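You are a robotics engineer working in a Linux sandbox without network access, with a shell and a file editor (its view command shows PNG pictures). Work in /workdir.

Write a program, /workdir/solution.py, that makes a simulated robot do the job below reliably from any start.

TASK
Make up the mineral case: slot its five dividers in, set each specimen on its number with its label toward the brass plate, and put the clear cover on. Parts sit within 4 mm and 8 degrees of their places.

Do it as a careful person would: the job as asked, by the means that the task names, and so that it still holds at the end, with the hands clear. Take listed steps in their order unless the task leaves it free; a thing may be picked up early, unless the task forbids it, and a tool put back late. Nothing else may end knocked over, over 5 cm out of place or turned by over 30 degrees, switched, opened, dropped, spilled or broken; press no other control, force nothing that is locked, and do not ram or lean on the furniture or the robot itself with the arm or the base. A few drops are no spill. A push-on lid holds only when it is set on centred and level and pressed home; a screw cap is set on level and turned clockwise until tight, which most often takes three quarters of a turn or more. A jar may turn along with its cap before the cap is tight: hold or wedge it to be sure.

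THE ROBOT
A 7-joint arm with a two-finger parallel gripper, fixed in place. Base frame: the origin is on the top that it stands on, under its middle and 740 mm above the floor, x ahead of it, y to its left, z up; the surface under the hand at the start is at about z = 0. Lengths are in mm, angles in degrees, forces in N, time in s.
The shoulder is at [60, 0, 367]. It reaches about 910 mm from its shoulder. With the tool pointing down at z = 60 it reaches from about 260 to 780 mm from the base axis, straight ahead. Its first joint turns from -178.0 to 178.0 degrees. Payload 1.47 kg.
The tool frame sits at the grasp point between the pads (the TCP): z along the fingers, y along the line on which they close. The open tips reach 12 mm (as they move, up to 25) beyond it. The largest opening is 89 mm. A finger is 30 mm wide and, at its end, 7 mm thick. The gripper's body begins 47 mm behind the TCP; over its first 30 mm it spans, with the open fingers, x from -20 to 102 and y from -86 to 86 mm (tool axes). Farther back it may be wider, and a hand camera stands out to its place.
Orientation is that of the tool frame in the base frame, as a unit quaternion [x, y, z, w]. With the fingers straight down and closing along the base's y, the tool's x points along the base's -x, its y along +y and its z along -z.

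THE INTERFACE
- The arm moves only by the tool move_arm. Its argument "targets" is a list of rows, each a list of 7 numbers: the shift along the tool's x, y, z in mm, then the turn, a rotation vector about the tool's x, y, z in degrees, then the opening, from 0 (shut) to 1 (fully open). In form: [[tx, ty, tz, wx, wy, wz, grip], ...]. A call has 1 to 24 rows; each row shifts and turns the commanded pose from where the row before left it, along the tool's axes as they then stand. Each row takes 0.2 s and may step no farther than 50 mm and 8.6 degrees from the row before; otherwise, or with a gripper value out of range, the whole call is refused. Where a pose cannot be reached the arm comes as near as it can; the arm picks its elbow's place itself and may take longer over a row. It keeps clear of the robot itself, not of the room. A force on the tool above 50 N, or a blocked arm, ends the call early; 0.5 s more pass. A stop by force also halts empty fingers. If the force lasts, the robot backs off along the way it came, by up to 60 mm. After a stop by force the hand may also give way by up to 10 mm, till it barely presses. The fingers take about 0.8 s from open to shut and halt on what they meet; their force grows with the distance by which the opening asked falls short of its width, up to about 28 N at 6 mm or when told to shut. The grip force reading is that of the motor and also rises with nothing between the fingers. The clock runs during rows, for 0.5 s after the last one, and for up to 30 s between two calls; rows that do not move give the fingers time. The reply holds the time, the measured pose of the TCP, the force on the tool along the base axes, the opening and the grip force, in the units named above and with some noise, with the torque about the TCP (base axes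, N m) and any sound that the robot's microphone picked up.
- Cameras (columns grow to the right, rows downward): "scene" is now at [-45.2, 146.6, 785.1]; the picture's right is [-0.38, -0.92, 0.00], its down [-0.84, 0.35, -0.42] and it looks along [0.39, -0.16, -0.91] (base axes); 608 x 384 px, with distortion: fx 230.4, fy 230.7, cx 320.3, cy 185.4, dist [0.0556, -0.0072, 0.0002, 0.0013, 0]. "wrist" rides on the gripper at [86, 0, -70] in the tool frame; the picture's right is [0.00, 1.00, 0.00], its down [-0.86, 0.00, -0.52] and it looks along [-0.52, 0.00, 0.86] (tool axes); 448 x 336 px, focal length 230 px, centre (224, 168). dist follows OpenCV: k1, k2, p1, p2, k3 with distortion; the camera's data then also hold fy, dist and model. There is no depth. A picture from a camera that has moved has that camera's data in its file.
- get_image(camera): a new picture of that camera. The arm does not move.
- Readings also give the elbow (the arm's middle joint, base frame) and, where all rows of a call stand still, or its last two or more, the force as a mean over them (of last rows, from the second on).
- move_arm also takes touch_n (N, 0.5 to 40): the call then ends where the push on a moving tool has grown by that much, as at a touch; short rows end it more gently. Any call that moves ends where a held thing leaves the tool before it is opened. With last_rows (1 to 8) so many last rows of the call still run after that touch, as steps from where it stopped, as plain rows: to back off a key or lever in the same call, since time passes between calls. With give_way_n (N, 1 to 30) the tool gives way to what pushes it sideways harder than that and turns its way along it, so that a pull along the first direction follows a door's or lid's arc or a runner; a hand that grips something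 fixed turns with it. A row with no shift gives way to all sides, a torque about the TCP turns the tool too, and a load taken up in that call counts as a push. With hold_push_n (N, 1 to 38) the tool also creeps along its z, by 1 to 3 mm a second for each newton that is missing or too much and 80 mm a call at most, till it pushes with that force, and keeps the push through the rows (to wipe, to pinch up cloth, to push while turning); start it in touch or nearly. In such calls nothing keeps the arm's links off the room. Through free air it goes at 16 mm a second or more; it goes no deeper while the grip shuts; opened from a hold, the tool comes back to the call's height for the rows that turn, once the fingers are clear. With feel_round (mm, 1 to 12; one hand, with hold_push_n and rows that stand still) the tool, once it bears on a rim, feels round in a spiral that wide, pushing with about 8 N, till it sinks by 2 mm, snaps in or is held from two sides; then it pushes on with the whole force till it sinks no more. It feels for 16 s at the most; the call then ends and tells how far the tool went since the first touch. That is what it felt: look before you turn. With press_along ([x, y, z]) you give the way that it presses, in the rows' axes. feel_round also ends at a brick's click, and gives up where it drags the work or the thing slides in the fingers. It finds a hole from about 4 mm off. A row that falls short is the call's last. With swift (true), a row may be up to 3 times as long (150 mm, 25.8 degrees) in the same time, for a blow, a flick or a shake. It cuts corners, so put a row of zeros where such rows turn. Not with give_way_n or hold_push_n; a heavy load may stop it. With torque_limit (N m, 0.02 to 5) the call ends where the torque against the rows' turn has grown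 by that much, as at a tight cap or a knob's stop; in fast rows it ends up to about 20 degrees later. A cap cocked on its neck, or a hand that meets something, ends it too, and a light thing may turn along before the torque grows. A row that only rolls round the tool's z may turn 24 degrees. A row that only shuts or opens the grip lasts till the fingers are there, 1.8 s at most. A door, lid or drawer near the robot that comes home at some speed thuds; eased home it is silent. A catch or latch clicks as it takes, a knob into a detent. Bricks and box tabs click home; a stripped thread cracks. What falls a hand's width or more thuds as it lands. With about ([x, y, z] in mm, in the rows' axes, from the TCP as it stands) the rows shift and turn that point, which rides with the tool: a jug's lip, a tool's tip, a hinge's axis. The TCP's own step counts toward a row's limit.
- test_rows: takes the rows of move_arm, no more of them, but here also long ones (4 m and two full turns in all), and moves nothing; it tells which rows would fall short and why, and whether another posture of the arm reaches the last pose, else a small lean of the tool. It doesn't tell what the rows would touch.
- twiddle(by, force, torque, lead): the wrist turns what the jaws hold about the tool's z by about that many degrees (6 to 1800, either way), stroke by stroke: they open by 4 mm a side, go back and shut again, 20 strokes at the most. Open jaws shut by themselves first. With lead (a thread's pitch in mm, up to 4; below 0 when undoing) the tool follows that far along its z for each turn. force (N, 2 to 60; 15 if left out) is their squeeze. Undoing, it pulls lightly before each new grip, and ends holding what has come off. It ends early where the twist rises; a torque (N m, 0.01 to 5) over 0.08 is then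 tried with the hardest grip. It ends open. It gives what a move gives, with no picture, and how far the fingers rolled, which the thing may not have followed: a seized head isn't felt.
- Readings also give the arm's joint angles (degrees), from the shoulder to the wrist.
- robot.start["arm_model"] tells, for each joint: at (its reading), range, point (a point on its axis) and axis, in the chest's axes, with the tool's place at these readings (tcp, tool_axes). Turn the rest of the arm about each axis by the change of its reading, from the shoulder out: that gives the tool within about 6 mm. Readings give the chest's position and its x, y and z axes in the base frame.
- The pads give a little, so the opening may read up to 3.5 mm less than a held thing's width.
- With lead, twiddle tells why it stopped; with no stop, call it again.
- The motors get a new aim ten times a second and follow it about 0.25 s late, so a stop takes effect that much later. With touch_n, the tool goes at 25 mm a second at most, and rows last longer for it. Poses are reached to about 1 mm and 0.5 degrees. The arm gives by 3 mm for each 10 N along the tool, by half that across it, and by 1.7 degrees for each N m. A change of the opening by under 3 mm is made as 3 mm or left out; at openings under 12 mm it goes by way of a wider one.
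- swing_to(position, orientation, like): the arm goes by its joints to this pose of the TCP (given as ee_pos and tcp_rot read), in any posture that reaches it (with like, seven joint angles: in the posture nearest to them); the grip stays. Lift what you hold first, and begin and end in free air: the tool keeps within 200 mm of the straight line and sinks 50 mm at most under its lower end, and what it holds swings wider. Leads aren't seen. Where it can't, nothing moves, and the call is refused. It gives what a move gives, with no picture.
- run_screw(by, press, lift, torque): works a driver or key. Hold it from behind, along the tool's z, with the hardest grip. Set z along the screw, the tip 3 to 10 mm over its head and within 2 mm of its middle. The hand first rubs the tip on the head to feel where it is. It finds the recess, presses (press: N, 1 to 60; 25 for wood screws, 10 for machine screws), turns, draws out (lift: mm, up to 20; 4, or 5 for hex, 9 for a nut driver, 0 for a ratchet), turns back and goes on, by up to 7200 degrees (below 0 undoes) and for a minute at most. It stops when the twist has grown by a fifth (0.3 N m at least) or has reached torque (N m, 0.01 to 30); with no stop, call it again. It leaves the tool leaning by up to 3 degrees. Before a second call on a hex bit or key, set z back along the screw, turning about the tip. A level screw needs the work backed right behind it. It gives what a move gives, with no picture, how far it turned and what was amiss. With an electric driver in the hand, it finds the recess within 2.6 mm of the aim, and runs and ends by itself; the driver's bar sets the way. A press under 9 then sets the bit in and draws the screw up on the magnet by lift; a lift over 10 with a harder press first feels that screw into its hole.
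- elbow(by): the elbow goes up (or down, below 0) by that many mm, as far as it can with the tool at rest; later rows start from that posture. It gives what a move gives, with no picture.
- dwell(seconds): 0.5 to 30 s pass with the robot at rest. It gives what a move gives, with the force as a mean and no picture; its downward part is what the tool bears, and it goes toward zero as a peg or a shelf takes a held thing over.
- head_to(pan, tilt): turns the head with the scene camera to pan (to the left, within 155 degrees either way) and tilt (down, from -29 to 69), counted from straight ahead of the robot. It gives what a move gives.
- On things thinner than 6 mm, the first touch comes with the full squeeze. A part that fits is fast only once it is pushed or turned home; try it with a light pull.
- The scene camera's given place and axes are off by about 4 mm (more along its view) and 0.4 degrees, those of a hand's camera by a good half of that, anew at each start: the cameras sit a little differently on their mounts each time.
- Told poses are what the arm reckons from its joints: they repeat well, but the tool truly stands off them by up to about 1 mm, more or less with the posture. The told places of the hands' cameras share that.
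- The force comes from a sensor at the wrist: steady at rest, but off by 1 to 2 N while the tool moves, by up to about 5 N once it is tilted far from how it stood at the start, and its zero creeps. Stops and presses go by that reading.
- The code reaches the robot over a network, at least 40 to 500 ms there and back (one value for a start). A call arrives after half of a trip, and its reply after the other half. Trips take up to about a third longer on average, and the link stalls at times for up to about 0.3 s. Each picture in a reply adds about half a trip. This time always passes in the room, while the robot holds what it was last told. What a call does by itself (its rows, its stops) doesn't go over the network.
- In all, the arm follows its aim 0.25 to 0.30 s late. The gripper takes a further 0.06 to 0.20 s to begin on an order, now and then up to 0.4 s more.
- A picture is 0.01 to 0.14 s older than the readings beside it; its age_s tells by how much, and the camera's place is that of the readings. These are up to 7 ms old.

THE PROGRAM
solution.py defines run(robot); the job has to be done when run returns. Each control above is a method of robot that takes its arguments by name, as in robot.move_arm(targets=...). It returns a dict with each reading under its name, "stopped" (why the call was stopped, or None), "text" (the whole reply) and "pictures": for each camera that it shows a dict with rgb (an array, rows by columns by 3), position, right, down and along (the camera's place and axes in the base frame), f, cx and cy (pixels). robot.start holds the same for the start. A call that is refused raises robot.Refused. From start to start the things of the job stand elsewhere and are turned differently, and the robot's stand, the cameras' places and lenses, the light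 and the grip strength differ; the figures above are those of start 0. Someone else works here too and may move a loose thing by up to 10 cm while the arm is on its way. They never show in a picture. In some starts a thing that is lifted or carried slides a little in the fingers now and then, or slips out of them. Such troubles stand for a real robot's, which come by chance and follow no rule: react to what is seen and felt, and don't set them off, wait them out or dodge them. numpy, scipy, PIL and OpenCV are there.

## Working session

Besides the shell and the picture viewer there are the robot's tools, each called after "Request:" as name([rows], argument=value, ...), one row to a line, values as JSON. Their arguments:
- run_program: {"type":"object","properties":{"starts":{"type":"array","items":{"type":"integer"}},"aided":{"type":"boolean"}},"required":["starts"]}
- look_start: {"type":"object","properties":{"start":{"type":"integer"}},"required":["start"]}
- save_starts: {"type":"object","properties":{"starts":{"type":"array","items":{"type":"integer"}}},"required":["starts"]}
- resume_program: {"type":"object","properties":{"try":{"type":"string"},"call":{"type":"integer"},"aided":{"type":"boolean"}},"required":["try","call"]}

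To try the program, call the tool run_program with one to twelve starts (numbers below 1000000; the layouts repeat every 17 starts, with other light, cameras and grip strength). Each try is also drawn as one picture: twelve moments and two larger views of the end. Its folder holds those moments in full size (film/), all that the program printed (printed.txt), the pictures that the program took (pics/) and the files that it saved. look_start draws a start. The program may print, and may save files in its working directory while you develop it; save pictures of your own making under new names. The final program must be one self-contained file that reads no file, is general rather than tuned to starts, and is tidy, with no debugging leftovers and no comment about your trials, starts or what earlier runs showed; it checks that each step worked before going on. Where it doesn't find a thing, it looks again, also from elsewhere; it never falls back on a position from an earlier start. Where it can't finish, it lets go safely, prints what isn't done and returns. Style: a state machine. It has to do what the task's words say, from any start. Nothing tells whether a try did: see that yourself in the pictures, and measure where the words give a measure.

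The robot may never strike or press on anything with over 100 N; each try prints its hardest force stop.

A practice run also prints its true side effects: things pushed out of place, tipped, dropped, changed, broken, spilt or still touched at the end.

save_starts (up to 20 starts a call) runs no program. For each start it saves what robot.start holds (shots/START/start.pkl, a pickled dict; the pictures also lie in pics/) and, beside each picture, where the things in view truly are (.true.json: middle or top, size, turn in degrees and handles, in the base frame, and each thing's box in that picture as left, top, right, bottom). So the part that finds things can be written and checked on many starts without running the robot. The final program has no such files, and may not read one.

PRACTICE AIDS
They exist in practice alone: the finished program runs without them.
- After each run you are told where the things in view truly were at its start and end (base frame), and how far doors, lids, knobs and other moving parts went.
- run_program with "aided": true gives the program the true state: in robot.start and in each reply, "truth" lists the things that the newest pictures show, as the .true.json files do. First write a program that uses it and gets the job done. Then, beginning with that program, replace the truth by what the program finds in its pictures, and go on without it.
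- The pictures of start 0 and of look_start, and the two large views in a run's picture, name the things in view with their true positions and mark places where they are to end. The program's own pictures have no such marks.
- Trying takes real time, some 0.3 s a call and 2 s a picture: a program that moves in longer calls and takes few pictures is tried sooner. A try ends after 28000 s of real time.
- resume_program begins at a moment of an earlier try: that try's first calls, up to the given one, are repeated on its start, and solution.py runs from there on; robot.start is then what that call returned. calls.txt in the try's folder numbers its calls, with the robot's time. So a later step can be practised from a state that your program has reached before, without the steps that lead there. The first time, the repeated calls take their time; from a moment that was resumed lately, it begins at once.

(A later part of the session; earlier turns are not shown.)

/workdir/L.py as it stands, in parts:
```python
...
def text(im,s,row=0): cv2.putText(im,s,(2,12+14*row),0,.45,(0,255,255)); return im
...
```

```bash
cd /workdir && cp solution.py final_047.py && ls runs/047_start232 runs/047_start232/film && python3 -c "
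from PIL import Image
import glob
for f in sorted(glob.glob('runs/047_start232/film/*')): print(f, Image.open(f).size)
print(Image.open('runs/047_start232/film.png').size)
"; cat runs/047_start232/printed.txt; ls runs/047_start232/pics | wc -l
```

```text
runs/047_start232:
calls.txt
film
film.png
pics
printed.txt
solution.py

runs/047_start232/film:
00_0s.png
01_34s.png
02_98s.png
03_127s.png
04_186s.png
05_234s.png
06_329s.png
07_409s.png
08_574s.png
09_708s.png
10_920s.png
11_1007s.png
runs/047_start232/film/00_0s.png (640, 400)
runs/047_start232/film/01_34s.png (640, 400)
runs/047_start232/film/02_98s.png (640, 400)
runs/047_start232/film/03_127s.png (640, 400)
runs/047_start232/film/04_186s.png (640, 400)
runs/047_start232/film/05_234s.png (640, 400)
runs/047_start232/film/06_329s.png (640, 400)
runs/047_start232/film/07_409s.png (640, 400)
runs/047_start232/film/08_574s.png (640, 400)
runs/047_start232/film/09_708s.png (640, 400)
runs/047_start232/film/10_920s.png (640, 400)
runs/047_start232/film/11_1007s.png (640, 400)
(1280, 1000)
Setback with specimen 10 (diamond): it has left the fingers
Setback with specimen 8 (topaz): stopped in row 6: the held thing left the tool; the commanded pose is now the measured one
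The case is made up.
362
```

View /workdir/runs/047_start232/film.png

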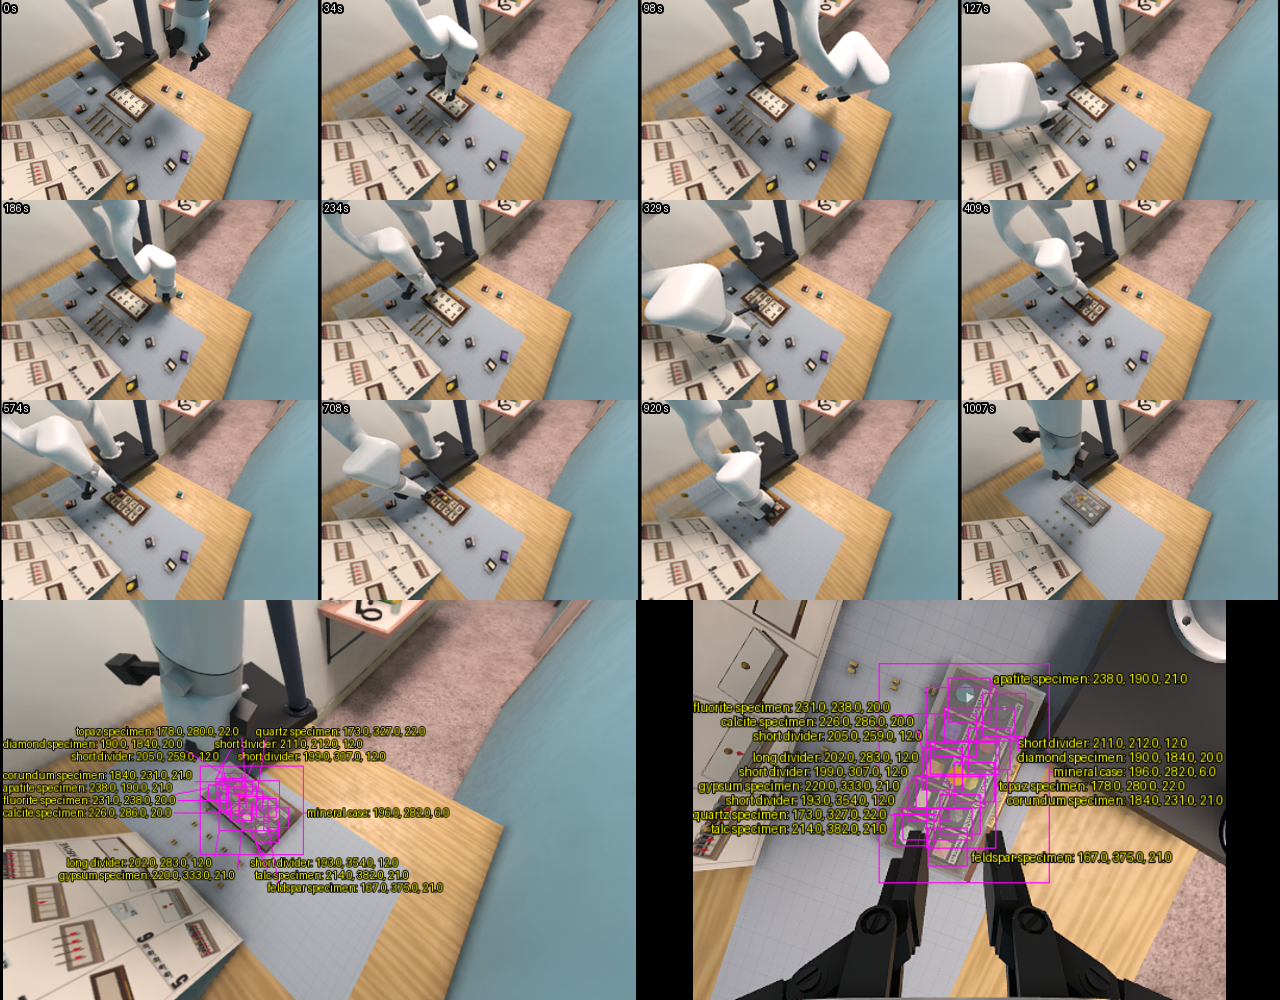

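```bash
cd /workdir && grep -n "^class \|^def run" solution.py && sed -n '/^class Job/,$p' solution.py | sed -n 1,330p
```

```text
245:class Box:
284:class Room:
475:class Picture:
620:class Shape:
678:class Fit:
835:class Part:
1146:class Grip:
1245:class Reach:
1296:class Plan:
1585:class StraySearch:
1664:class LabelSearch(StraySearch):
1691:class CoverSearch:
1721:class Setback(Exception):
1725:class Arm:
1817:class Scene:
2264:class Job:
2726:def run(robot):
class Job:
    """The state machine: each state is a method that returns the next one.

    survey_room -> survey_case -> search -> feel_table -> choose
    choose -> approach -> take -> carry -> aim -> set_down -> let_go -> choose     (once or twice for each part)
    choose -> review -> choose -> ... -> finish                                    (after each step of the job)
    choose -> shift_case -> choose                                                 (no room over the case)
    choose -> pick_up -> [tip_over] -> stand_up or drag -> recover                 (a part has fallen over)
    any setback -> recover -> [retrieve -> search] -> choose, or give_up -> report
    """

    def __init__(self, robot):
        self.arm = Arm(robot)
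        self.scene = Scene(self.arm)
        self.room = self.scene.room
        self.state = self.survey_room
        self.part = self.plan = self.way = self.hover = None
        self.hold = self.gripped = self.held_gap = None     # the tool's pose in a held part's frame, now and at first
        self.hints = []
        self.setbacks = self.vain_searches = 0

    def run(self):
        while self.state is not None:
            try:
                self.state = self.state()
            except (Setback, self.arm.robot.Refused, np.linalg.LinAlgError) as setback:
                print(f'Setback with {self.part}: {setback}' if self.part else f'Setback: {setback}')
                self.setbacks += 1
                if self.state == self.give_up:
                    self.state = self.report
                else:
                    self.state = self.recover if self.setbacks < MOST_SETBACKS else self.give_up

    def survey_room(self):
        self.scene.measure_room()
        return self.survey_case

    def survey_case(self):
        self.scene.measure_case()
        return self.search

    def search(self):
        """Looks for the parts that are not accounted for."""
        scene = self.scene
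        scene.expect_anything(True)
        self.arm.open_to(FULL_OPENING)
        self.vain_searches += not scene.find_parts(self.hints)
        scene.expect_anything(False)
        if not self.hints:
            return self.feel_table
        return self.retrieve if scene.missing() and self.vain_searches == 1 else self.choose

    def feel_table(self):
        """Touches a free spot of the table, whose height the pictures give less well."""
        arm, room = self.arm, self.room
        arm.open_to(18)
        for spot in free_spots(room, Part('specimen', None), self.scene.case)[:4]:
            options = []
            for yaw in range(0, 360, 45):
                T = pose(tool_down(yaw), spot + tip_reach(arm.gap) * UP)
                if all_clear(room, [raised(T, 60), raised(T, 12)], arm.gap, 8):
                    best = room.posture([raised(T, 60), T], arm.q)
                    options += [(*best, T)] if best else []
            _, q, T = min(options, key=lambda option: option[0], default=(0, None, None))
            if q is not None and arm.travel(room, q):
                touched = not arm.feel(raised(T, 6), 4) and arm.feel(raised(T, -6), 2.5, 1.0)
                felt = arm.T[2, 3] - tip_reach(arm.gap)
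                arm.line(raised(T, 60))
                if touched and abs(felt - room.table) < 4 and self.scene.calibrate(self.scene.case, felt):
                    break
        return self.choose

    def choose(self):
        """Picks the next part in the leaflet's order, and a plan for it."""
        scene, self.part = self.scene, None
        loose = [part for part in scene.parts if not part.seated and part.failures < MOST_FAILURES]
        for part in loose:
            if part.fallen:
                self.part = part
                return self.pick_up
        kind = next((kind for kind in ORDER if len(scene.seated(kind)) < WANTED[kind]), None)
        if any(part.kind != kind and not part.checked for part in scene.seated()):
            return self.review
        if kind is None:
            return self.finish
        if head_room(self.room, scene.case) < 5 and self.can_shift_case():
            return self.shift_case
        waiting = [part for part in loose if part.kind == kind]
        if not waiting:
            self.hints = [scene.case[:3, 3]]
            return self.retrieve if kind in scene.missing() and self.vain_searches < MOST_SEARCHES else self.give_up
        elbow_room = {number: PLATE.distance(seat[:3, 3]) for number, seat in scene.free_seats(kind).items()}
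        for part in waiting if kind == 'short' else ():
            part.number = min(elbow_room, key=elbow_room.get)
        for part in sorted(waiting, key=lambda part: (elbow_room[part.number], apart(part.T, scene.seat(part)))):
            plan = make_plan(self.room, part, scene.seat(part), self.arm.q)
            if plan is not None:
                self.part, self.plan = part, plan
                if plan.final:
                    plan.goal = inv(scene.case) @ plan.goal
                return self.approach
        if any(part.shunned for part in waiting) or len(self.room.snags) > len(PEGS):
            self.room.reset_snags()
            for part in waiting:
                part.shunned = []
            raise Setback('every grip has been tried')
        if any(self.can_make_room(part) for part in waiting):
            return self.approach
        return self.shift_case if head_room(self.room, scene.case) < 60 and self.can_shift_case() else self.give_up

    def can_make_room(self, part):
        """Chooses the nearest loose part that stands close to this one, with a plan to set it aside."""
        outline = apply(part.T, part.outline())
        gaps = {other: other.boxes()[0].distance(outline).min() for other in self.scene.parts
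                if other is not part and not (other.seated or other.fallen) and other.failures < MOST_FAILURES / 2}
        for other in sorted(gaps, key=gaps.get):
            for plan in plans_aside(self.room, other, self.arm.q) if gaps[other] < 45 else ():
                self.part, self.plan = other, plan
                other.failures += 2
                return True
        return False

    def can_shift_case(self):
        scene = self.scene
        self.plan = plan_to_shift(self.room, scene.case, scene.case_origin, scene.seated(), self.arm.q)
        return self.plan is not None

    def shift_case(self):
        """Draws the case a little way out from under the robot's plate."""
        arm, scene, plan = self.arm, self.scene, self.plan
        _, at, there, above = plan.take.poses
        arm.open_to(plan.grip.opening)
        if not arm.travel(self.room, plan.take.q):
            raise Setback('there is no way to the case')
        if not scene.follow_case(arm.picture()):
            scene.find_case()
            return self.choose
        if arm.feel(at, 4):
            raise Setback('the fingers met something')
        self.shut()
        arm.feel(there, 20, 3)
        scene.place_case(shifted(scene.case, (arm.T[:3, 3] - at[:3, 3]) * (1, 1, 0)))
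        arm.open_to(plan.grip.opening)
        arm.line(raised(arm.T, above[2, 3] - arm.T[2, 3]))
        if not scene.follow_case(arm.picture()):
            scene.find_case()
        if apart(scene.case, plan.goal) > 5:
            raise Setback('the case has not come along')
        return self.choose

    def approach(self):
        """Brings the open fingers before the part, and makes sure of its place."""
        arm, scene, part = self.arm, self.scene, self.part
        arm.open_to(self.plan.grip.opening)
        if not arm.travel(self.room, self.plan.take.q):
            part.shunned.append(self.plan.grip)
            return self.choose
        fit = scene.fit(part, [arm.picture()], 2.0)
        if not fit.good:
            raise Setback('it is gone')
        self.way = [fit.T @ inv(part.T) @ T for T in self.plan.take.poses]
        scene.place(part, fit.T)
        return self.take

    def take(self):
        """Goes down round the part, shuts the fingers on it and lifts it."""
        arm, scene, part, grip = self.arm, self.scene, self.part, self.plan.grip
        before, at, *lift = self.way
        part.shunned.append(grip)
        if arm.feel(between(before, at, 0.8), 4) or arm.feel(at, 4):
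            raise Setback('the fingers met something')
        fit = scene.fit(part, [arm.picture()], 1.0)
        if fit.count >= 6 and fit.quality < 0.25:
            raise Setback('it is not between the fingers')
        self.shut()
        if self.plan.final and part.failures < 2 and abs(arm.gap - grip.width * scene.scale) > 1.3:
            part.failures += 1
            raise Setback('it sits askew between the fingers')
        part.shunned.pop()
        picture = arm.picture()
        level = scene.fit(part, [picture], 1.0)
        turned = self.fit_held(part.T, picture, SETTLE)
        if max(level.quality, turned.quality) > 0.4:
            part.T = turned.T if turned.quality > level.quality + 0.16 or part.kind == 'cover' else level.T
        self.lift(lift)
        self.check_hold(arm.picture())
        return self.carry

    def shut(self, may_turn=False):
        """Shuts the fingers on what the plan is for; may_turn says that it may come to stand on edge between them."""
        arm, width = self.arm, self.plan.grip.width
        arm.open_to(0)
        if not (1.5 if may_turn else max(width - 6, width / 2)) < arm.gap < width + min(6, width / 2):
            raise Setback('the fingers have not shut on it')

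    def lift(self, way):
        arm, part = self.arm, self.part
        self.hold = self.gripped = inv(part.T) @ arm.T
        self.held_gap, self.scene.load = arm.gap, apply(inv(self.hold), part.outline())
        del self.room.things[part]
        for T in way:
            arm.line(T, 10)

    def holding(self):
        return self.hold is not None and abs(self.arm.gap - self.held_gap) < min(4.0, self.held_gap / 2)

    def fit_held(self, guess, picture, spread):
        tool, part = self.arm.T, self.part
        pinch = upright(*apply(tool, (0, 0, tip_reach(self.arm.gap) - 7)), closing_yaw(tool))
        return Fit(self.scene.shapes[part.kind], guess, [picture], spread[part.kind], pinch, self.scene.hiders(part))

    def check_hold(self, picture):
        """Makes sure that the part is still in the fingers, and notes it if it has slid there."""
        if not self.holding():
            raise Setback('it has left the fingers')
        part, tool = self.part, self.arm.T
        guess = tool @ inv(self.gripped)
        steady = self.fit_held(guess, picture, SWAY)
        turns = range(-48, 49, 6) if part.kind == 'cover' and steady.quality < 0.4 else [0]
        slid = max((self.fit_held(guess @ upright(0, 0, 0, turn), picture, SLIDE) for turn in turns),
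                   key=lambda fit: fit.quality)
        if slid.quality > max(0.4, steady.quality + (0.08 if slid.move[2] < -1.5 else 0.18)):
            self.hold = self.gripped = inv(slid.T) @ tool
        elif steady.quality > 0.4:
            self.hold = inv(steady.T) @ tool
        self.scene.load = apply(inv(self.hold), part.outline())

    def goal(self):
        """Where the held part is to go."""
        return self.scene.case @ self.plan.goal if self.plan.final else self.plan.goal

    def carry(self):
        """Brings the held part over its goal."""
        arm, scene, part, grip = self.arm, self.scene, self.part, self.plan.grip
        put = (reach_to_set(self.room, part, self.goal(), self.hold, grip, arm.q)
               or reach_to_set(self.room, part, self.goal(), grip.T, grip, arm.q))
        if put is None or not arm.travel(self.room, put.q, scene.load):
            return self.put_aside
        self.hover = put.poses[0][2, 3]
        return self.aim

    def sight(self):
        """Checks the held part and the case in one picture; returns whether the case is where it was."""
        picture = self.arm.picture()
        self.check_hold(picture)
        return not self.plan.final or self.scene.follow_case(picture, self.part, self.arm.T @ inv(self.hold))

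    def aim(self):
        """Makes sure of the goal from above it, and looks for the case if that has been moved."""
        if self.sight():
            return self.set_down
        self.scene.find_case()
        return self.carry

    def set_down(self):
        """Lowers the part by feel; where it catches on the way in, tries again a little to one side."""
        arm, part, plan = self.arm, self.part, self.plan
        rim = RIM[part.kind] if plan.final else 6
        bottom = plan.grip.early if plan.final and plan.grip.early else -2.5
        for *nudge, turn in NUDGES if plan.final else NUDGES[:1]:
            at = self.goal() @ upright(0, 0, 0, turn * TURN_DOUBT[part.kind])
            T = shifted(at @ self.hold, rot(2, closing_yaw(arm.T)) @ (*nudge, 0))
            arm.line(raised(T, arm.aim[2, 3] - T[2, 3]))
            for height, force, step in ((rim + 5, 4, 4.0), (rim - 4, 3, 0.8), (bottom, 4, 1.5)):
                if arm.feel(raised(T, height), force, step):
                    break
            short = arm.T[2, 3] - T[2, 3]
            if not self.holding():
                raise Setback('it has left the fingers')
            if short < HOME[part.kind]:
                return self.let_go
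            arm.line(raised(arm.T, max(rim - short, 0) + 22), 10)
            if not self.sight():
                self.rise()
                return self.aim
            if short > rim + 10 and any(nudge):
                break
        self.rise()
        if not plan.final:
            self.room.snags += part.boxes(plan.goal)
        return self.put_aside

    def rise(self):
        self.arm.line(raised(self.arm.T, max(0, self.hover - self.arm.T[2, 3])))

    def put_aside(self):
        """Chooses a free place on the bench for the held part, to take it afresh from there."""
        part, plan = self.part, self.plan
        part.failures += 2
        part.shunned.append(plan.grip)
        spot = next(resting_poses(self.room, part, self.hold, plan.grip, self.arm.T, self.arm.q), None)
        if spot is None or part.failures > 2 * MOST_FAILURES:
            return self.give_up
        plan.goal, plan.final = spot, False
        return self.carry

    def let_go(self):
        """Opens the fingers, rises, and checks that the part has stayed where it was put."""
        arm, scene, part, plan = self.arm, self.scene, self.part, self.plan
        stopped_high = (arm.T - self.goal() @ self.hold)[2, 3] > plan.grip.early + 3.5
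        arm.open_to(max(plan.grip.release, arm.gap + 5))
        self.hold = scene.load = None
        scene.place(part, self.goal())
        self.rise()
        picture = arm.picture()
        if plan.final:
            part.seated, part.checked = True, False
            scene.follow_case(picture)
            return self.review if stopped_high or scene.in_seat(part, [picture]) is False else self.choose
        fit = scene.fit(part, [picture], 2.0)
        if not fit.good:
            raise Setback('it does not stand where it was put')
        scene.place(part, fit.T)
        return self.choose

    def review(self):
        """Looks at the case from several sides, and more closely at any new part that isn't clearly in its seat."""
        scene, self.part = self.scene, None
        pictures = list(filter(scene.follow_case, scene.look_around(apply(scene.case, WALL_TOP * UP), 230, 4)))
        if len(pictures) < 2:
            pictures = []
            scene.find_case()
        for part in [part for part in scene.seated() if not part.checked]:
            if not scene.in_seat(part, pictures):
                top = apply(scene.seat(part), part.slabs()[0][1][2] * UP)
                closer = scene.look_around(top, CLOSE_UP[part.kind], 3)
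                if scene.in_seat(part, list(filter(scene.follow_case, closer))) is False:
                    scene.forget(part)
                    self.hints = [top]
                    raise Setback(f'{part} is not in its seat')
```

```bash
cd /workdir && cat > ends.py <<'EOF'
import sys,glob
from PIL import Image, ImageDraw
run=sys.argv[1]
dirs=sorted(glob.glob(f'runs/{run}_start*'))
W,H=448,336
im=Image.new('RGB',(W*4,H*((len(dirs)+3)//4)))
for k,d in enumerate(dirs):
    f=sorted(glob.glob(d+'/pics/*wrist.png'),key=lambda s:int(s.split('/')[-1].split('_')[0]))[-int(sys.argv[2]) if len(sys.argv)>2 else -1]
    p=Image.open(f).convert('RGB')
    ImageDraw.Draw(p).text((4,4),d.split('/')[-1]+' '+f.split('/')[-1],fill=(255,255,0))
    im.paste(p,(W*(k%4),H*(k//4)))
im.save('view/ends.png')
EOF
python3 ends.py 047; tail -12 runs/047_start232/calls.txt | cut -c1-200
```

```text
510 987.4 s move_arm
511 987.9 s get_image
512 989.9 s swing_to
513 990.4 s get_image
514 993.5 s swing_to
515 994.0 s get_image
516 998.1 s swing_to
517 998.7 s get_image
518 1000.8 s swing_to
519 1001.2 s get_image
520 1006.4 s swing_to
521 1006.8 s get_image
```

View /workdir/view/ends.png

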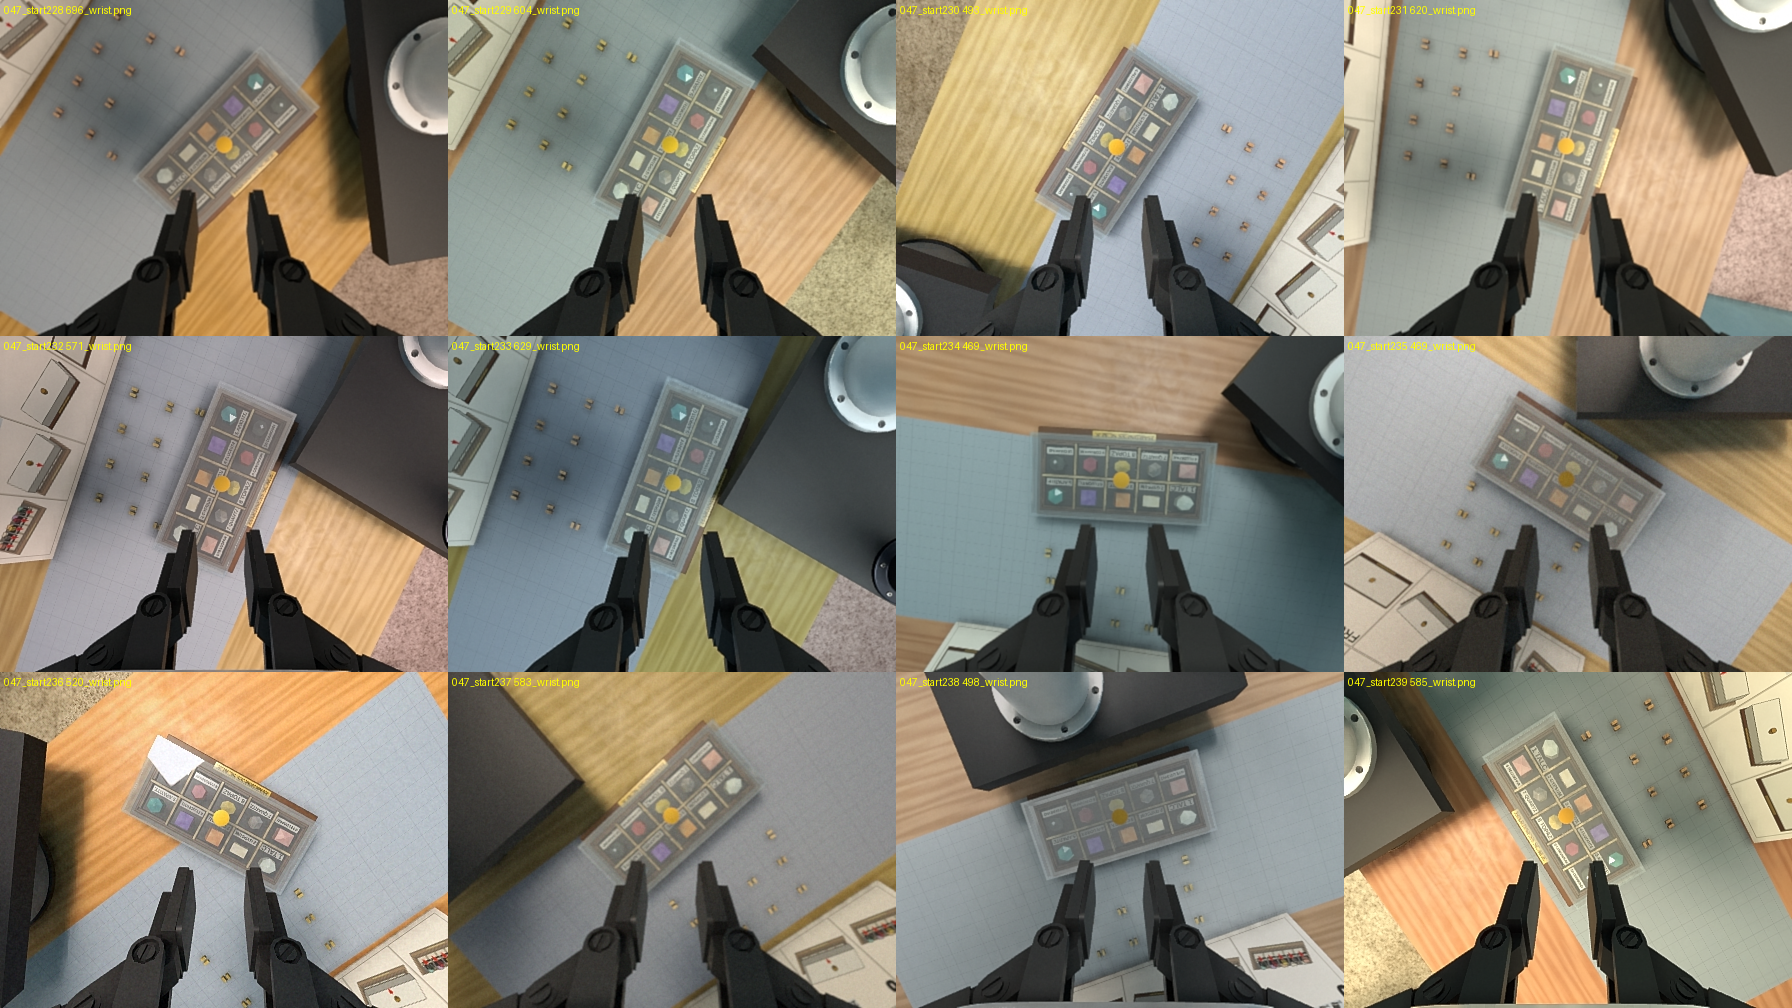

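```bash
cd /workdir && ls runs/047_start236/pics | tail -8; cat runs/047_start236/pics/520_wrist.json; echo; sed -n '/^class Picture/,/^class Part/p' solution.py | sed -n 1,370p
```

```text
514_wrist.json
514_wrist.png
516_wrist.json
516_wrist.png
518_wrist.json
518_wrist.png
520_wrist.json
520_wrist.png
{"position": [373.8, 160.7, 372.6], "right": [0.9843, 0.1762, 0.0022], "down": [0.175, -0.979, 0.1048], "along": [0.0206, -0.1028, -0.9945], "f": 230.0, "cx": 224.0, "cy": 168.0, "age_s": 0.118}
class Picture:
    """A camera's picture with its pose; gap is the opening of the fingers in a hand camera's picture."""

    def __init__(self, data, mount=np.eye(4), gap=None):
        self.data, self.gap = data, gap
        right, along = unit(np.asarray(data['right'], float)), unit(np.asarray(data['along'], float))
        axes = Rotation.from_matrix(np.stack([right, data['down'], along], 1)).as_matrix()
        self.told = pose(axes, data['position'])
        self.mount = mount
        self.rgb = np.asarray(data['rgb'], np.float32)
        self.log = np.log(self.rgb + 6)
        self.free = np.ones(self.rgb.shape[:2], np.uint8)
        if gap is not None:
            for side in (1, -1):
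                for low, high in FINGER_BOXES:
                    box = (corners(low, high) + (0, gap / 2, tip_reach(gap))) * (1, side, 1)
                    outline = self.pixels(apply(inv(CAMERA_IN_TOOL @ mount), box))
                    cv2.fillConvexPoly(self.free, cv2.convexHull(np.int32(np.round(outline))), 0)
            self.free = cv2.erode(self.free, np.ones((5, 5), np.uint8))

    @property
    def camera(self):
        return self.told @ self.mount

    @property
    def eye(self):
        return self.camera[:3, 3]

    def pixels(self, local):
        """Pixel coordinates of points in the camera's own axes."""
        data = self.data
        depth = np.maximum(local[..., 2], 1.0)
        x, y = local[..., 0] / depth, local[..., 1] / depth
        if 'dist' in data:
            k1, k2, p1, p2, k3 = data['dist']
            r2 = np.minimum(x * x + y * y, 4)
            gain = 1 + r2 * (k1 + r2 * (k2 + r2 * k3))
            x, y = x * gain + 2 * p1 * x * y + p2 * (r2 + 2 * x * x), y * gain + p1 * (r2 + 2 * y * y) + 2 * p2 * x * y
        return np.stack([data['cx'] + data['f'] * x, data['cy'] + data.get('fy', data['f']) * y], -1) - 0.5

    def project(self, points):
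        return self.pixels(apply(inv(self.camera), points))

    def sample(self, image, uv, border=cv2.BORDER_REPLICATE, method=cv2.INTER_LINEAR):
        flat = np.clip(uv.reshape(-1, uv.shape[-2], 2), -1e4, 1e4).astype(np.float32)
        out = cv2.remap(image, flat[..., 0], flat[..., 1], method, borderMode=border)
        return out.reshape(uv.shape[:-1] + image.shape[2:])

    def shows(self, uv):
        return self.sample(self.free, uv, cv2.BORDER_CONSTANT) > 0

    def covers(self, points, room):
        """Which points are in plain view."""
        ahead = (points - self.eye) @ self.camera[:3, 2] > 30
        return ahead & self.shows(self.project(points)) & ~room.hidden(self.eye, points)

    def flatten(self, grid, room=None):
        """The logarithms of the colours at a grid of points, and which of the points are in view."""
        uv = self.project(grid)
        seen = self.shows(uv)
        if room is not None:
            seen &= ~room.hidden(self.eye, grid)
        return self.sample(self.log, uv), seen


def plane_grid(T, width, height, step):
    """Points in a pose's xy plane: columns run along its x, rows along its y."""
    x = (np.arange(int(width / step) | 1) - (int(width / step) | 1) // 2) * step
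    y = (np.arange(int(height / step) | 1) - (int(height / step) | 1) // 2) * step
    return apply(T, np.stack(np.meshgrid(x, y, [0.0]), -1)[:, :, 0])


def oblong(x0, y0, x1, y1):
    return [(x0, y0), (x1, y0), (x1, y1), (x0, y1)]


def circle(radius, count=12):
    return radius / np.cos(np.pi / count) * rot(2, np.arange(count) * 360 / count)[:, :2, 0]


def sides_of(outline, inside_higher=True):
    """The sides of an outline, each with the higher values to its left."""
    sides = list(zip(outline, np.roll(outline, -1, 0)))
    return sides if inside_higher else [side[::-1] for side in sides]


def slopes(channel, seen, blur, strong):
    """The direction in which a channel rises, of length near 1 at clear edges, as an image of x and y."""
    smooth = cv2.GaussianBlur(channel, (0, 0), blur)
    g = np.stack([cv2.Sobel(smooth, cv2.CV_32F, 1, 0), cv2.Sobel(smooth, cv2.CV_32F, 0, 1)], -1) / 8
    inner = cv2.erode(seen.astype(np.uint8), np.ones((5, 5), np.uint8))
    return g / np.sqrt((g ** 2).sum(-1, keepdims=True) + strong ** 2) * inner[..., None], inner


def outline_scores(slope, sides, yaw, step):
    """At every place, how well the channel rises to the left of these sides, turned by yaw (1 at best)."""
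    turn = rot(2, yaw)[:2, :2]
    half = int(np.abs(np.reshape(sides, (-1, 2)) @ turn.T).max() / step) + 2
    kernel, count = np.zeros((2 * half + 1, 2 * half + 1, 2), np.float32), 0
    for a, b in np.array(sides, float):
        n = int(np.linalg.norm(b - a) / step) + 1
        points = np.rint((a + (b - a) * (np.arange(n)[:, None] + 0.5) / n) @ turn.T / step).astype(int) + half
        np.add.at(kernel, (points[:, 1], points[:, 0]), turn @ unit(np.array([a[1] - b[1], b[0] - a[0]])))
        count += n
    return sum(cv2.filter2D(slope[..., k], -1, kernel[..., k] / count, borderType=cv2.BORDER_CONSTANT) for k in (0, 1))


def peaks(slope, sides, yaws, grid, least, spacing):
    """The places on a grid where an outline matches, best first: (score, pose)."""
    step = np.linalg.norm(grid[0, 1] - grid[0, 0])
    heading = np.degrees(np.arctan2(*(grid[0, 1] - grid[0, 0])[1::-1]))
    best, turn = np.full(grid.shape[:2], -1, np.float32), np.zeros(grid.shape[:2])
    for yaw in yaws:
        score = outline_scores(slope, sides, yaw, step)
        turn[score > best] = yaw
        best = np.maximum(best, score)
    tops = np.argwhere((best > least) & (best == ndimage.maximum_filter(best, 2 * int(spacing / step) + 1)))
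    found = [(best[tuple(at)], upright(*grid[tuple(at)], heading + turn[tuple(at)])) for at in tops]
    return sorted(found, key=lambda peak: -peak[0])


# ---------------------------------------------------------------- fitting edge models to pictures

BRIGHTER, DARKER, EITHER, UNSEEN = 1, -1, 0, 2     # how a thing or its top face stands out at an edge


def prism_edges(outline, bottom, top, silhouette, rim, corner=UNSEEN, foot=None):
    """Edges of an upright prism as (start, end, left face, right face, look as an outline, look between faces)."""
    edges, count = [], len(outline)
    points = np.c_[outline, np.zeros(count)]
    for k in range(count):
        a, b, c = points[k], points[(k + 1) % count], points[(k + 2) % count]
        side, following = unit(np.cross(b - a, UP)), unit(np.cross(c - b, UP))
        edges.append((a + top * UP, b + top * UP, UP, side, silhouette, rim))
        edges.append((a + bottom * UP, b + bottom * UP, side, -UP, silhouette if foot is None else foot, UNSEEN))
        edges.append((b + bottom * UP, b + top * UP, side, following, silhouette, corner))
    return edges


def patch_edges(outline, height, look):
    """Edges of a flat, level patch."""
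    points = np.c_[outline, np.full(len(outline), height)]
    return [(a, b, UP, UP, UNSEEN, look) for a, b in zip(points, np.roll(points, -1, 0))]


class Shape:
    """A thing's edges, cut into short pieces, and the solid boxes (low, high) that can hide them."""

    def __init__(self, edges, solids=(), piece=7.0, scale=1.0, contrast=0.07):
        self.contrast, rows = contrast, []
        for a, b, *rest in edges:
            a, b = scale * np.asarray(a, float), scale * np.asarray(b, float)
            count = max(1, round(np.linalg.norm(b - a) / piece))
            rows += [(a + (b - a) * (k + 0.5) / count, (b - a) / count / 2, *rest) for k in range(count)]
        self.middle, self.half, self.left, self.right, self.outline, self.inner = map(np.array, zip(*rows))
        self.solids = [scale * np.array(solid, float) for solid in solids]


def edge_evidence(shape, T, picture, pivot, spread, hiders):
    """Looks across every visible piece for steps in colour.

    Gives the pieces' numbers, their motion in pixels per unit of the pose, and the steps' places and strengths.
    """
    eye = apply(inv(T), picture.eye)
    sight = unit(eye - shape.middle)
    left, right = (sight * shape.left).sum(1), (sight * shape.right).sum(1)
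    look = np.where((left > 0) & (right > 0), shape.inner, shape.outline)
    sign = np.where(left > 0, look, -look)
    middle, half = apply(T, shape.middle), shape.half @ T[:3, :3].T
    visible = (np.maximum(left, right) > 0.03) & (look != UNSEEN)
    visible &= (middle - picture.eye) @ picture.camera[:3, 2] > 30
    lifted = middle + 0.6 * unit(picture.eye - middle)
    for box in [Box(T, *solid) for solid in shape.solids] + list(hiders):
        visible &= ~box.hides(picture.eye, lifted)
    centre = picture.project(middle)
    along = (picture.project(middle + half) - picture.project(middle - half)) / 2
    visible &= np.linalg.norm(along, axis=1) > 0.7
    visible &= picture.shows(centre[:, None] + along[:, None] * np.array([-0.8, 0.8])[:, None]).all(1)
    index = np.flatnonzero(visible)
    if not len(index):
        return index, np.zeros((0, 6)), np.zeros((0, 5)), np.zeros((0, 5))
    middle, centre, along, sign = middle[index], centre[index], along[index], sign[index]
    across = unit(along[:, ::-1] * (1, -1))
    axes = pivot[:3, :3].T[:, None]
    motion = np.concatenate([axes + 0 * middle, np.radians(1) * np.cross(axes, middle - pivot[:3, 3])])
    J = ((picture.project(middle + 0.1 * motion) - centre) * across).sum(-1).T / 0.1
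    reach = np.clip(2.2 * np.linalg.norm(J * spread, axis=1).max(), 0, 36) + 4
    offsets = np.arange(-np.ceil(reach), np.ceil(reach) + 0.1, 0.5)
    uv = (centre[:, None, None] + along[:, None, None] * np.linspace(-0.9, 0.9, 11)[:, None, None]
          + across[:, None, None] * offsets[:, None])
    profile = picture.sample(picture.rgb, uv, method=cv2.INTER_CUBIC).mean(1)
    slope = ndimage.gaussian_filter1d(profile, 1.2, axis=1, order=1, mode='nearest') * 2
    step = np.where(sign[:, None] == EITHER, np.sqrt((slope ** 2).mean(2)), sign[:, None] * slope.mean(2))
    contrast = step / (ndimage.gaussian_filter1d(profile.mean(2), 3, axis=1, mode='nearest') + 25)
    before, here, after = step[:, :-2], step[:, 1:-1], step[:, 2:]
    peak = (here > before) & (here >= after) & picture.shows(uv[:, 5, 1:-1])
    strength = np.where(peak, np.maximum(contrast[:, 1:-1], 0), 0)
    strength = strength ** 1.5 / (strength ** 1.5 + shape.contrast ** 1.5)
    place = offsets[1:-1] + 0.25 * (before - after) / np.minimum(before - 2 * here + after, -1e-6)
    best = np.argsort(-strength, axis=1)[:, :5]
    return index, J, np.take_along_axis(place, best, 1) * peak.any(), np.take_along_axis(strength, best, 1)


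class Fit:
    """The pose at which a shape's edges agree best with pictures, near a guess.

    spread gives the guess's doubt along and about the pivot's axes. quality is the share of the visible
    edges that were found, count the number of visible pieces, move the way from the guess in the pivot's axes.
    """

    def __init__(self, shape, guess, pictures, spread, pivot=None, hiders=()):
        pivot = guess if pivot is None else pivot
        spread = np.maximum(np.asarray(spread, float), 1e-3)
        self.T, self.quality, self.count, self.move = guess, 0.0, 0, np.zeros(6)
        for starts, window in ((self.scattered, spread), (self.along_axes, spread), (None, np.minimum(spread, 0.6))):
            frame = pivot @ from_vector(self.move)
            found = [edge_evidence(shape, self.T, picture, frame, window, hiders) for picture in pictures]
            self.pieces, self.J, self.place, self.strength = (np.concatenate(part) for part in zip(*found))
            if len(self.J) < 4:
                return
            moves, blur = starts(spread) if starts else (np.zeros((1, 6)), 0.8)
            for width in np.geomspace(blur, 0.55, 6):
                agree = self.agreement(moves, width)
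                share = agree / (agree.sum(-1, keepdims=True) + 0.12) / (0.6 * width + 0.1) ** 2
                normal = np.einsum('cp,pi,pj->cij', share.sum(-1), self.J, self.J) + np.diag(spread ** -2)
                pull = (share * self.place).sum(-1) @ self.J - self.move / spread ** 2
                moves = np.linalg.solve(normal, pull[..., None])[..., 0]
            agree = self.agreement(moves, 0.75).max(-1)
            best = np.argmax(agree.sum(-1) - 0.1 * (((self.move + moves) / spread) ** 2).sum(1))
            self.move = self.move + moves[best]
            self.T = pivot @ from_vector(self.move) @ inv(pivot) @ guess
        self.agree = agree[best]
        self.quality, self.count = self.agree.mean(), len(self.J)

    def agreement(self, moves, width):
        return self.strength * np.exp(-0.5 * ((self.place - (moves @ self.J.T)[..., None]) / width) ** 2)

    def most_promising(self, moves, blur):
        offsets = np.arange(-45, 45.1, 0.25)
        table = (self.strength[:, None] * np.exp(-0.5 * ((self.place[:, None] - offsets[:, None]) / blur) ** 2)).max(-1)
        column = np.clip(np.rint((moves @ self.J.T + 45) * 4).astype(int), 0, len(offsets) - 1)
        score = table[np.arange(len(self.J)), column].sum(1)
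        return np.vstack([np.zeros(6), moves[np.argsort(-score)[:24]]]), blur

    def scattered(self, spread):
        """Starting moves picked from random ones, and how far off they may still be in pixels."""
        reach = np.sqrt(((self.J * spread) ** 2).mean(0))
        blur = np.clip((np.prod(np.maximum(reach, 1)) / 40) ** (1 / max((reach > 1).sum(), 1)), 1.0, 3.5)
        return self.most_promising(np.random.default_rng(1).normal(size=(2000, 6)) * spread, blur)

    def along_axes(self, spread):
        """Starting moves along each axis alone, which find the few edges that fix it."""
        reach = np.abs(self.J * spread).max(0)
        moves = [np.eye(6)[k] * (step * spread[k] - self.move[k]) for k in np.flatnonzero(reach > 0.5)
                 for step in np.linspace(-2.5, 2.5, int(min(reach[k], 14) * 3) + 2)]
        return np.array([np.zeros(6)] + moves), 1.0


# ---------------------------------------------------------------- the parts (each frame lies under the part's middle)

PITCH, FLOOR, WALL_TOP = 48.0, 6.0, 19.0
WELL, WALLS, PLINTH = (-118.3, -46.4, 118.3, 46.4), (-127.8, -55.8, 127.8, 55.8), (-136.2, -76.2, 136.2, 64.2)
WALL_CHAMFER, BRASS_PLATE = 2.8, (-50.0, -73.8, 50.0, -61.6)
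DIGITS = np.array([(-96.08, 22.56), (-48.27, 23.16), (0.73, 23.81), (48.84, 23.38), (95.40, 23.98),
                   (-96.72, -24.09), (-47.92, -20.81), (-0.40, -23.91), (47.85, -23.55), (96.55, -24.51)])
DIVIDER_HEIGHT, DIVIDER_HALF = 18.0, 1.5
HALF_LENGTH = {'short': 49.7, 'long': 121.7}
NOTCHES = {'short': ((0,), 14), 'long': ((-72, -24, 24, 72), 4)}    # their places along a divider, and a height in them
BASE_HALF, BASE_HEIGHT, BASE_SIDE, CRYSTAL_Y = 21.0, 12.0, 11.0, 5.0
LABEL, LABEL_Y = (-20.0, -20.0, 20.0, -10.0), -15.0
COVER, COVER_TOP, KNOB_RADIUS, KNOB_TOP = (-131.5, -59.5, 131.5, 59.5), 43.5, 10.7, 66.0
RIM = {'short': 13.0, 'long': 18.0, 'specimen': 18.0, 'cover': 13.0}    # heights over its seat at which a part may catch

# Each mineral's name, the colour of its crystal against the label's paper (log of red/green, green/blue and
# brightness) and the ink on its label in three bands from left to right.
MINERALS = (
    ('talc', (-0.03, 0.03, -0.1), '13686410000374137522574585443246545530'
     '00385111111485115866852583101385000100' '14695111124697432699522584111267434530'),
    ('gypsum', (0.06, 0.12, -0.1), '13321002333202321321123332233322333320'
     '02552036325425843764555565662567988961' '02442013433234344555545543442345633641'),
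    ('calcite', (0.33, 0.5, -0.3), '02331002333231133443223332331231243320'
     '02473048312268874951277123771671495320' '13442014544226632542235553454564464320'),
    ('fluorite', (0.19, -0.55, -0.5), '01221121123332333223332312222122123210'
     '36861386468326747985379967656365266420' '02431244445324435545554555434444333320'),
    ('apatite', (-0.79, 0.0, -0.6), '03441023113332112422422411321331244331'
     '15564016887478565788724833831761496420' '15531012673266564477446755644664465431'),
    ('feldspar', (0.26, 0.03, -0.2), '01221121123333333343233333222322332221'
     '27762386479657845877977879877998797851' '02321244455555645777667767765564455531'),
    ('quartz', (0.04, 0.03, -0.5), '01200001478312332121122221221121122220'
     '04731037636879458588885887951473267420' '24783126757667237438952786874685446851'),
    ('topaz', (0.11, 0.74, -0.35), '14555200026412565553463113532365675431'
     '26666200038526831277796575786851256310' '15665201468755765664586575368521356851'),
    ('corundum', (0.77, -0.16, -0.8), '01100111111111111111111122211121111110'
     '37841543474467777755788887458846899983' '13310233222323333323444344443422343231'),
    ('diamond', (-0.08, 0.03, -1.0), '02211210122212221122222212211212222210'
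     '03646562264577668758988884377868874650' '12312331144433335434434434433422343310'),
)

# Each crystal's height, the height up to which its sides stand upright, and the ways to pinch it:
# the turn of the closing line from the specimen's y, the width there, and how much less steady that grip is.
CRYSTALS = (
    (37, 20, ((0, 23.5, 0.5), (90, 26, 0.5))),
    (37, 26, ((0, 14.5, 0),)),
    (34, 26, ((0, 20.5, 0),)),
    (34, 26, ((0, 22, 0), (90, 22, 0))),
    (37, 26, ((90, 21, 0), (30, 21, 0.3), (150, 21, 0.3))),
    (37, 26, ((0, 19, 0), (90, 24, 0))),
    (39, 23, ((90, 18, 0), (30, 18, 0.3), (150, 18, 0.3))),
    (38, 23, ((0, 17.5, 0), (90, 22, 2))),
    (36, 23, ((90, 21.5, 0), (30, 21.5, 0.3), (150, 21.5, 0.3))),
    (34, 19, ((0, 23, 0.5), (90, 28, 0.5))),
)


def slab(outline, bottom, top):
    return (*outline[:2], bottom), (*outline[2:], top)


def wall_slabs(inset=0.0):
    (x0, y0, x1, y1), (left, front, right, back) = WALLS, WELL
    walls = np.array([(x0, y0, x1, front), (x0, back, x1, y1), (x0, y0, left, y1), (right, y0, x1, y1)])
    return [slab(wall, FLOOR, WALL_TOP - 2 * inset) for wall in walls + inset * np.array([1, 1, -1, -1])]


def make_shapes(scale):
    """The edge models of all kinds of part."""
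    h, behind = BASE_HALF, LABEL[3] + 1
    label = patch_edges(oblong(*LABEL), BASE_HEIGHT, BRIGHTER)
    base = prism_edges([(-h, -h), (h, -h), (h, behind), (h, h), (-h, h), (-h, behind)], 0, BASE_SIDE, DARKER, BRIGHTER)
    clear_of_label = [edge for edge in base if min(edge[0][2], edge[1][2]) == 0 or max(edge[0][1], edge[1][1]) > behind]
    shapes = {'specimen': Shape(clear_of_label + label, [slab((-10, -4, 10, 14), BASE_HEIGHT, 34)], 6, scale, 0.05)}
    shapes['label'] = Shape(label, shapes['specimen'].solids, 5, scale)
    t, top = DIVIDER_HALF + 0.08, DIVIDER_HEIGHT - 0.2
    for kind, half in HALF_LENGTH.items():
        edges = prism_edges(oblong(-half, -t, half, t), 0, top, EITHER, BRIGHTER)
        if kind == 'short':
            edges += patch_edges(oblong(-2.6, -t, 2.6, t), top, DARKER)[1::2]
        shapes[kind] = Shape(edges, (), 9, scale)
    knob_rim = prism_edges(circle(KNOB_RADIUS), COVER_TOP, KNOB_TOP, EITHER, EITHER)[::3]
    shapes['cover'] = Shape(patch_edges(oblong(*COVER), COVER_TOP, EITHER) + knob_rim, (), 14, scale, contrast=0.025)
    shapes['case'] = case_shape(scale)
    return shapes


def case_shape(scale, digits=(), dividers=(), veiled=False):
    """The case's edge model, with outlines of digits on its floor and the tops of the dividers that are in."""
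    edges = prism_edges(oblong(*PLINTH), 0, FLOOR - 0.5, EITHER, UNSEEN)
    edges += prism_edges(oblong(*WELL)[::-1], FLOOR, WALL_TOP - WALL_CHAMFER, DARKER, UNSEEN)
    edges += patch_edges(oblong(*BRASS_PLATE), FLOOR + 0.4, EITHER)
    for outline in digits:
        edges += patch_edges(outline, FLOOR, DARKER)
    solids = wall_slabs(1.2)
    for part in dividers:
        x, y, _ = apply(seat_in_case(part.kind, part.number, 1.0), corners(*part.slabs()[0])).T
        outline = x.min(), y.min(), x.max(), y.max()
        edges += patch_edges(oblong(*outline), FLOOR + DIVIDER_HEIGHT, BRIGHTER)[part.kind == 'short'::2]
        solids.append(slab(outline, FLOOR, FLOOR + DIVIDER_HEIGHT))
    return Shape(edges, solids, 9, scale, contrast=0.03 if veiled else 0.07)


class Part:
```

```bash
cd /workdir && python3 - <<'EOF'
import glob
from PIL import Image, ImageDraw
fs=sorted(glob.glob('runs/047_start236/pics/*wrist.png'),key=lambda s:int(s.split('/')[-1].split('_')[0]))[-8:]
im=Image.new('RGB',(448*4,336*2))
for k,f in enumerate(fs):
    p=Image.open(f).convert('RGB'); ImageDraw.Draw(p).text((4,4),f.split('/')[-1],fill=(255,255,0)); im.paste(p,(448*(k%4),336*(k//4)))
im.save('view/p236.png')
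EOF
```

```text
(no output)
```

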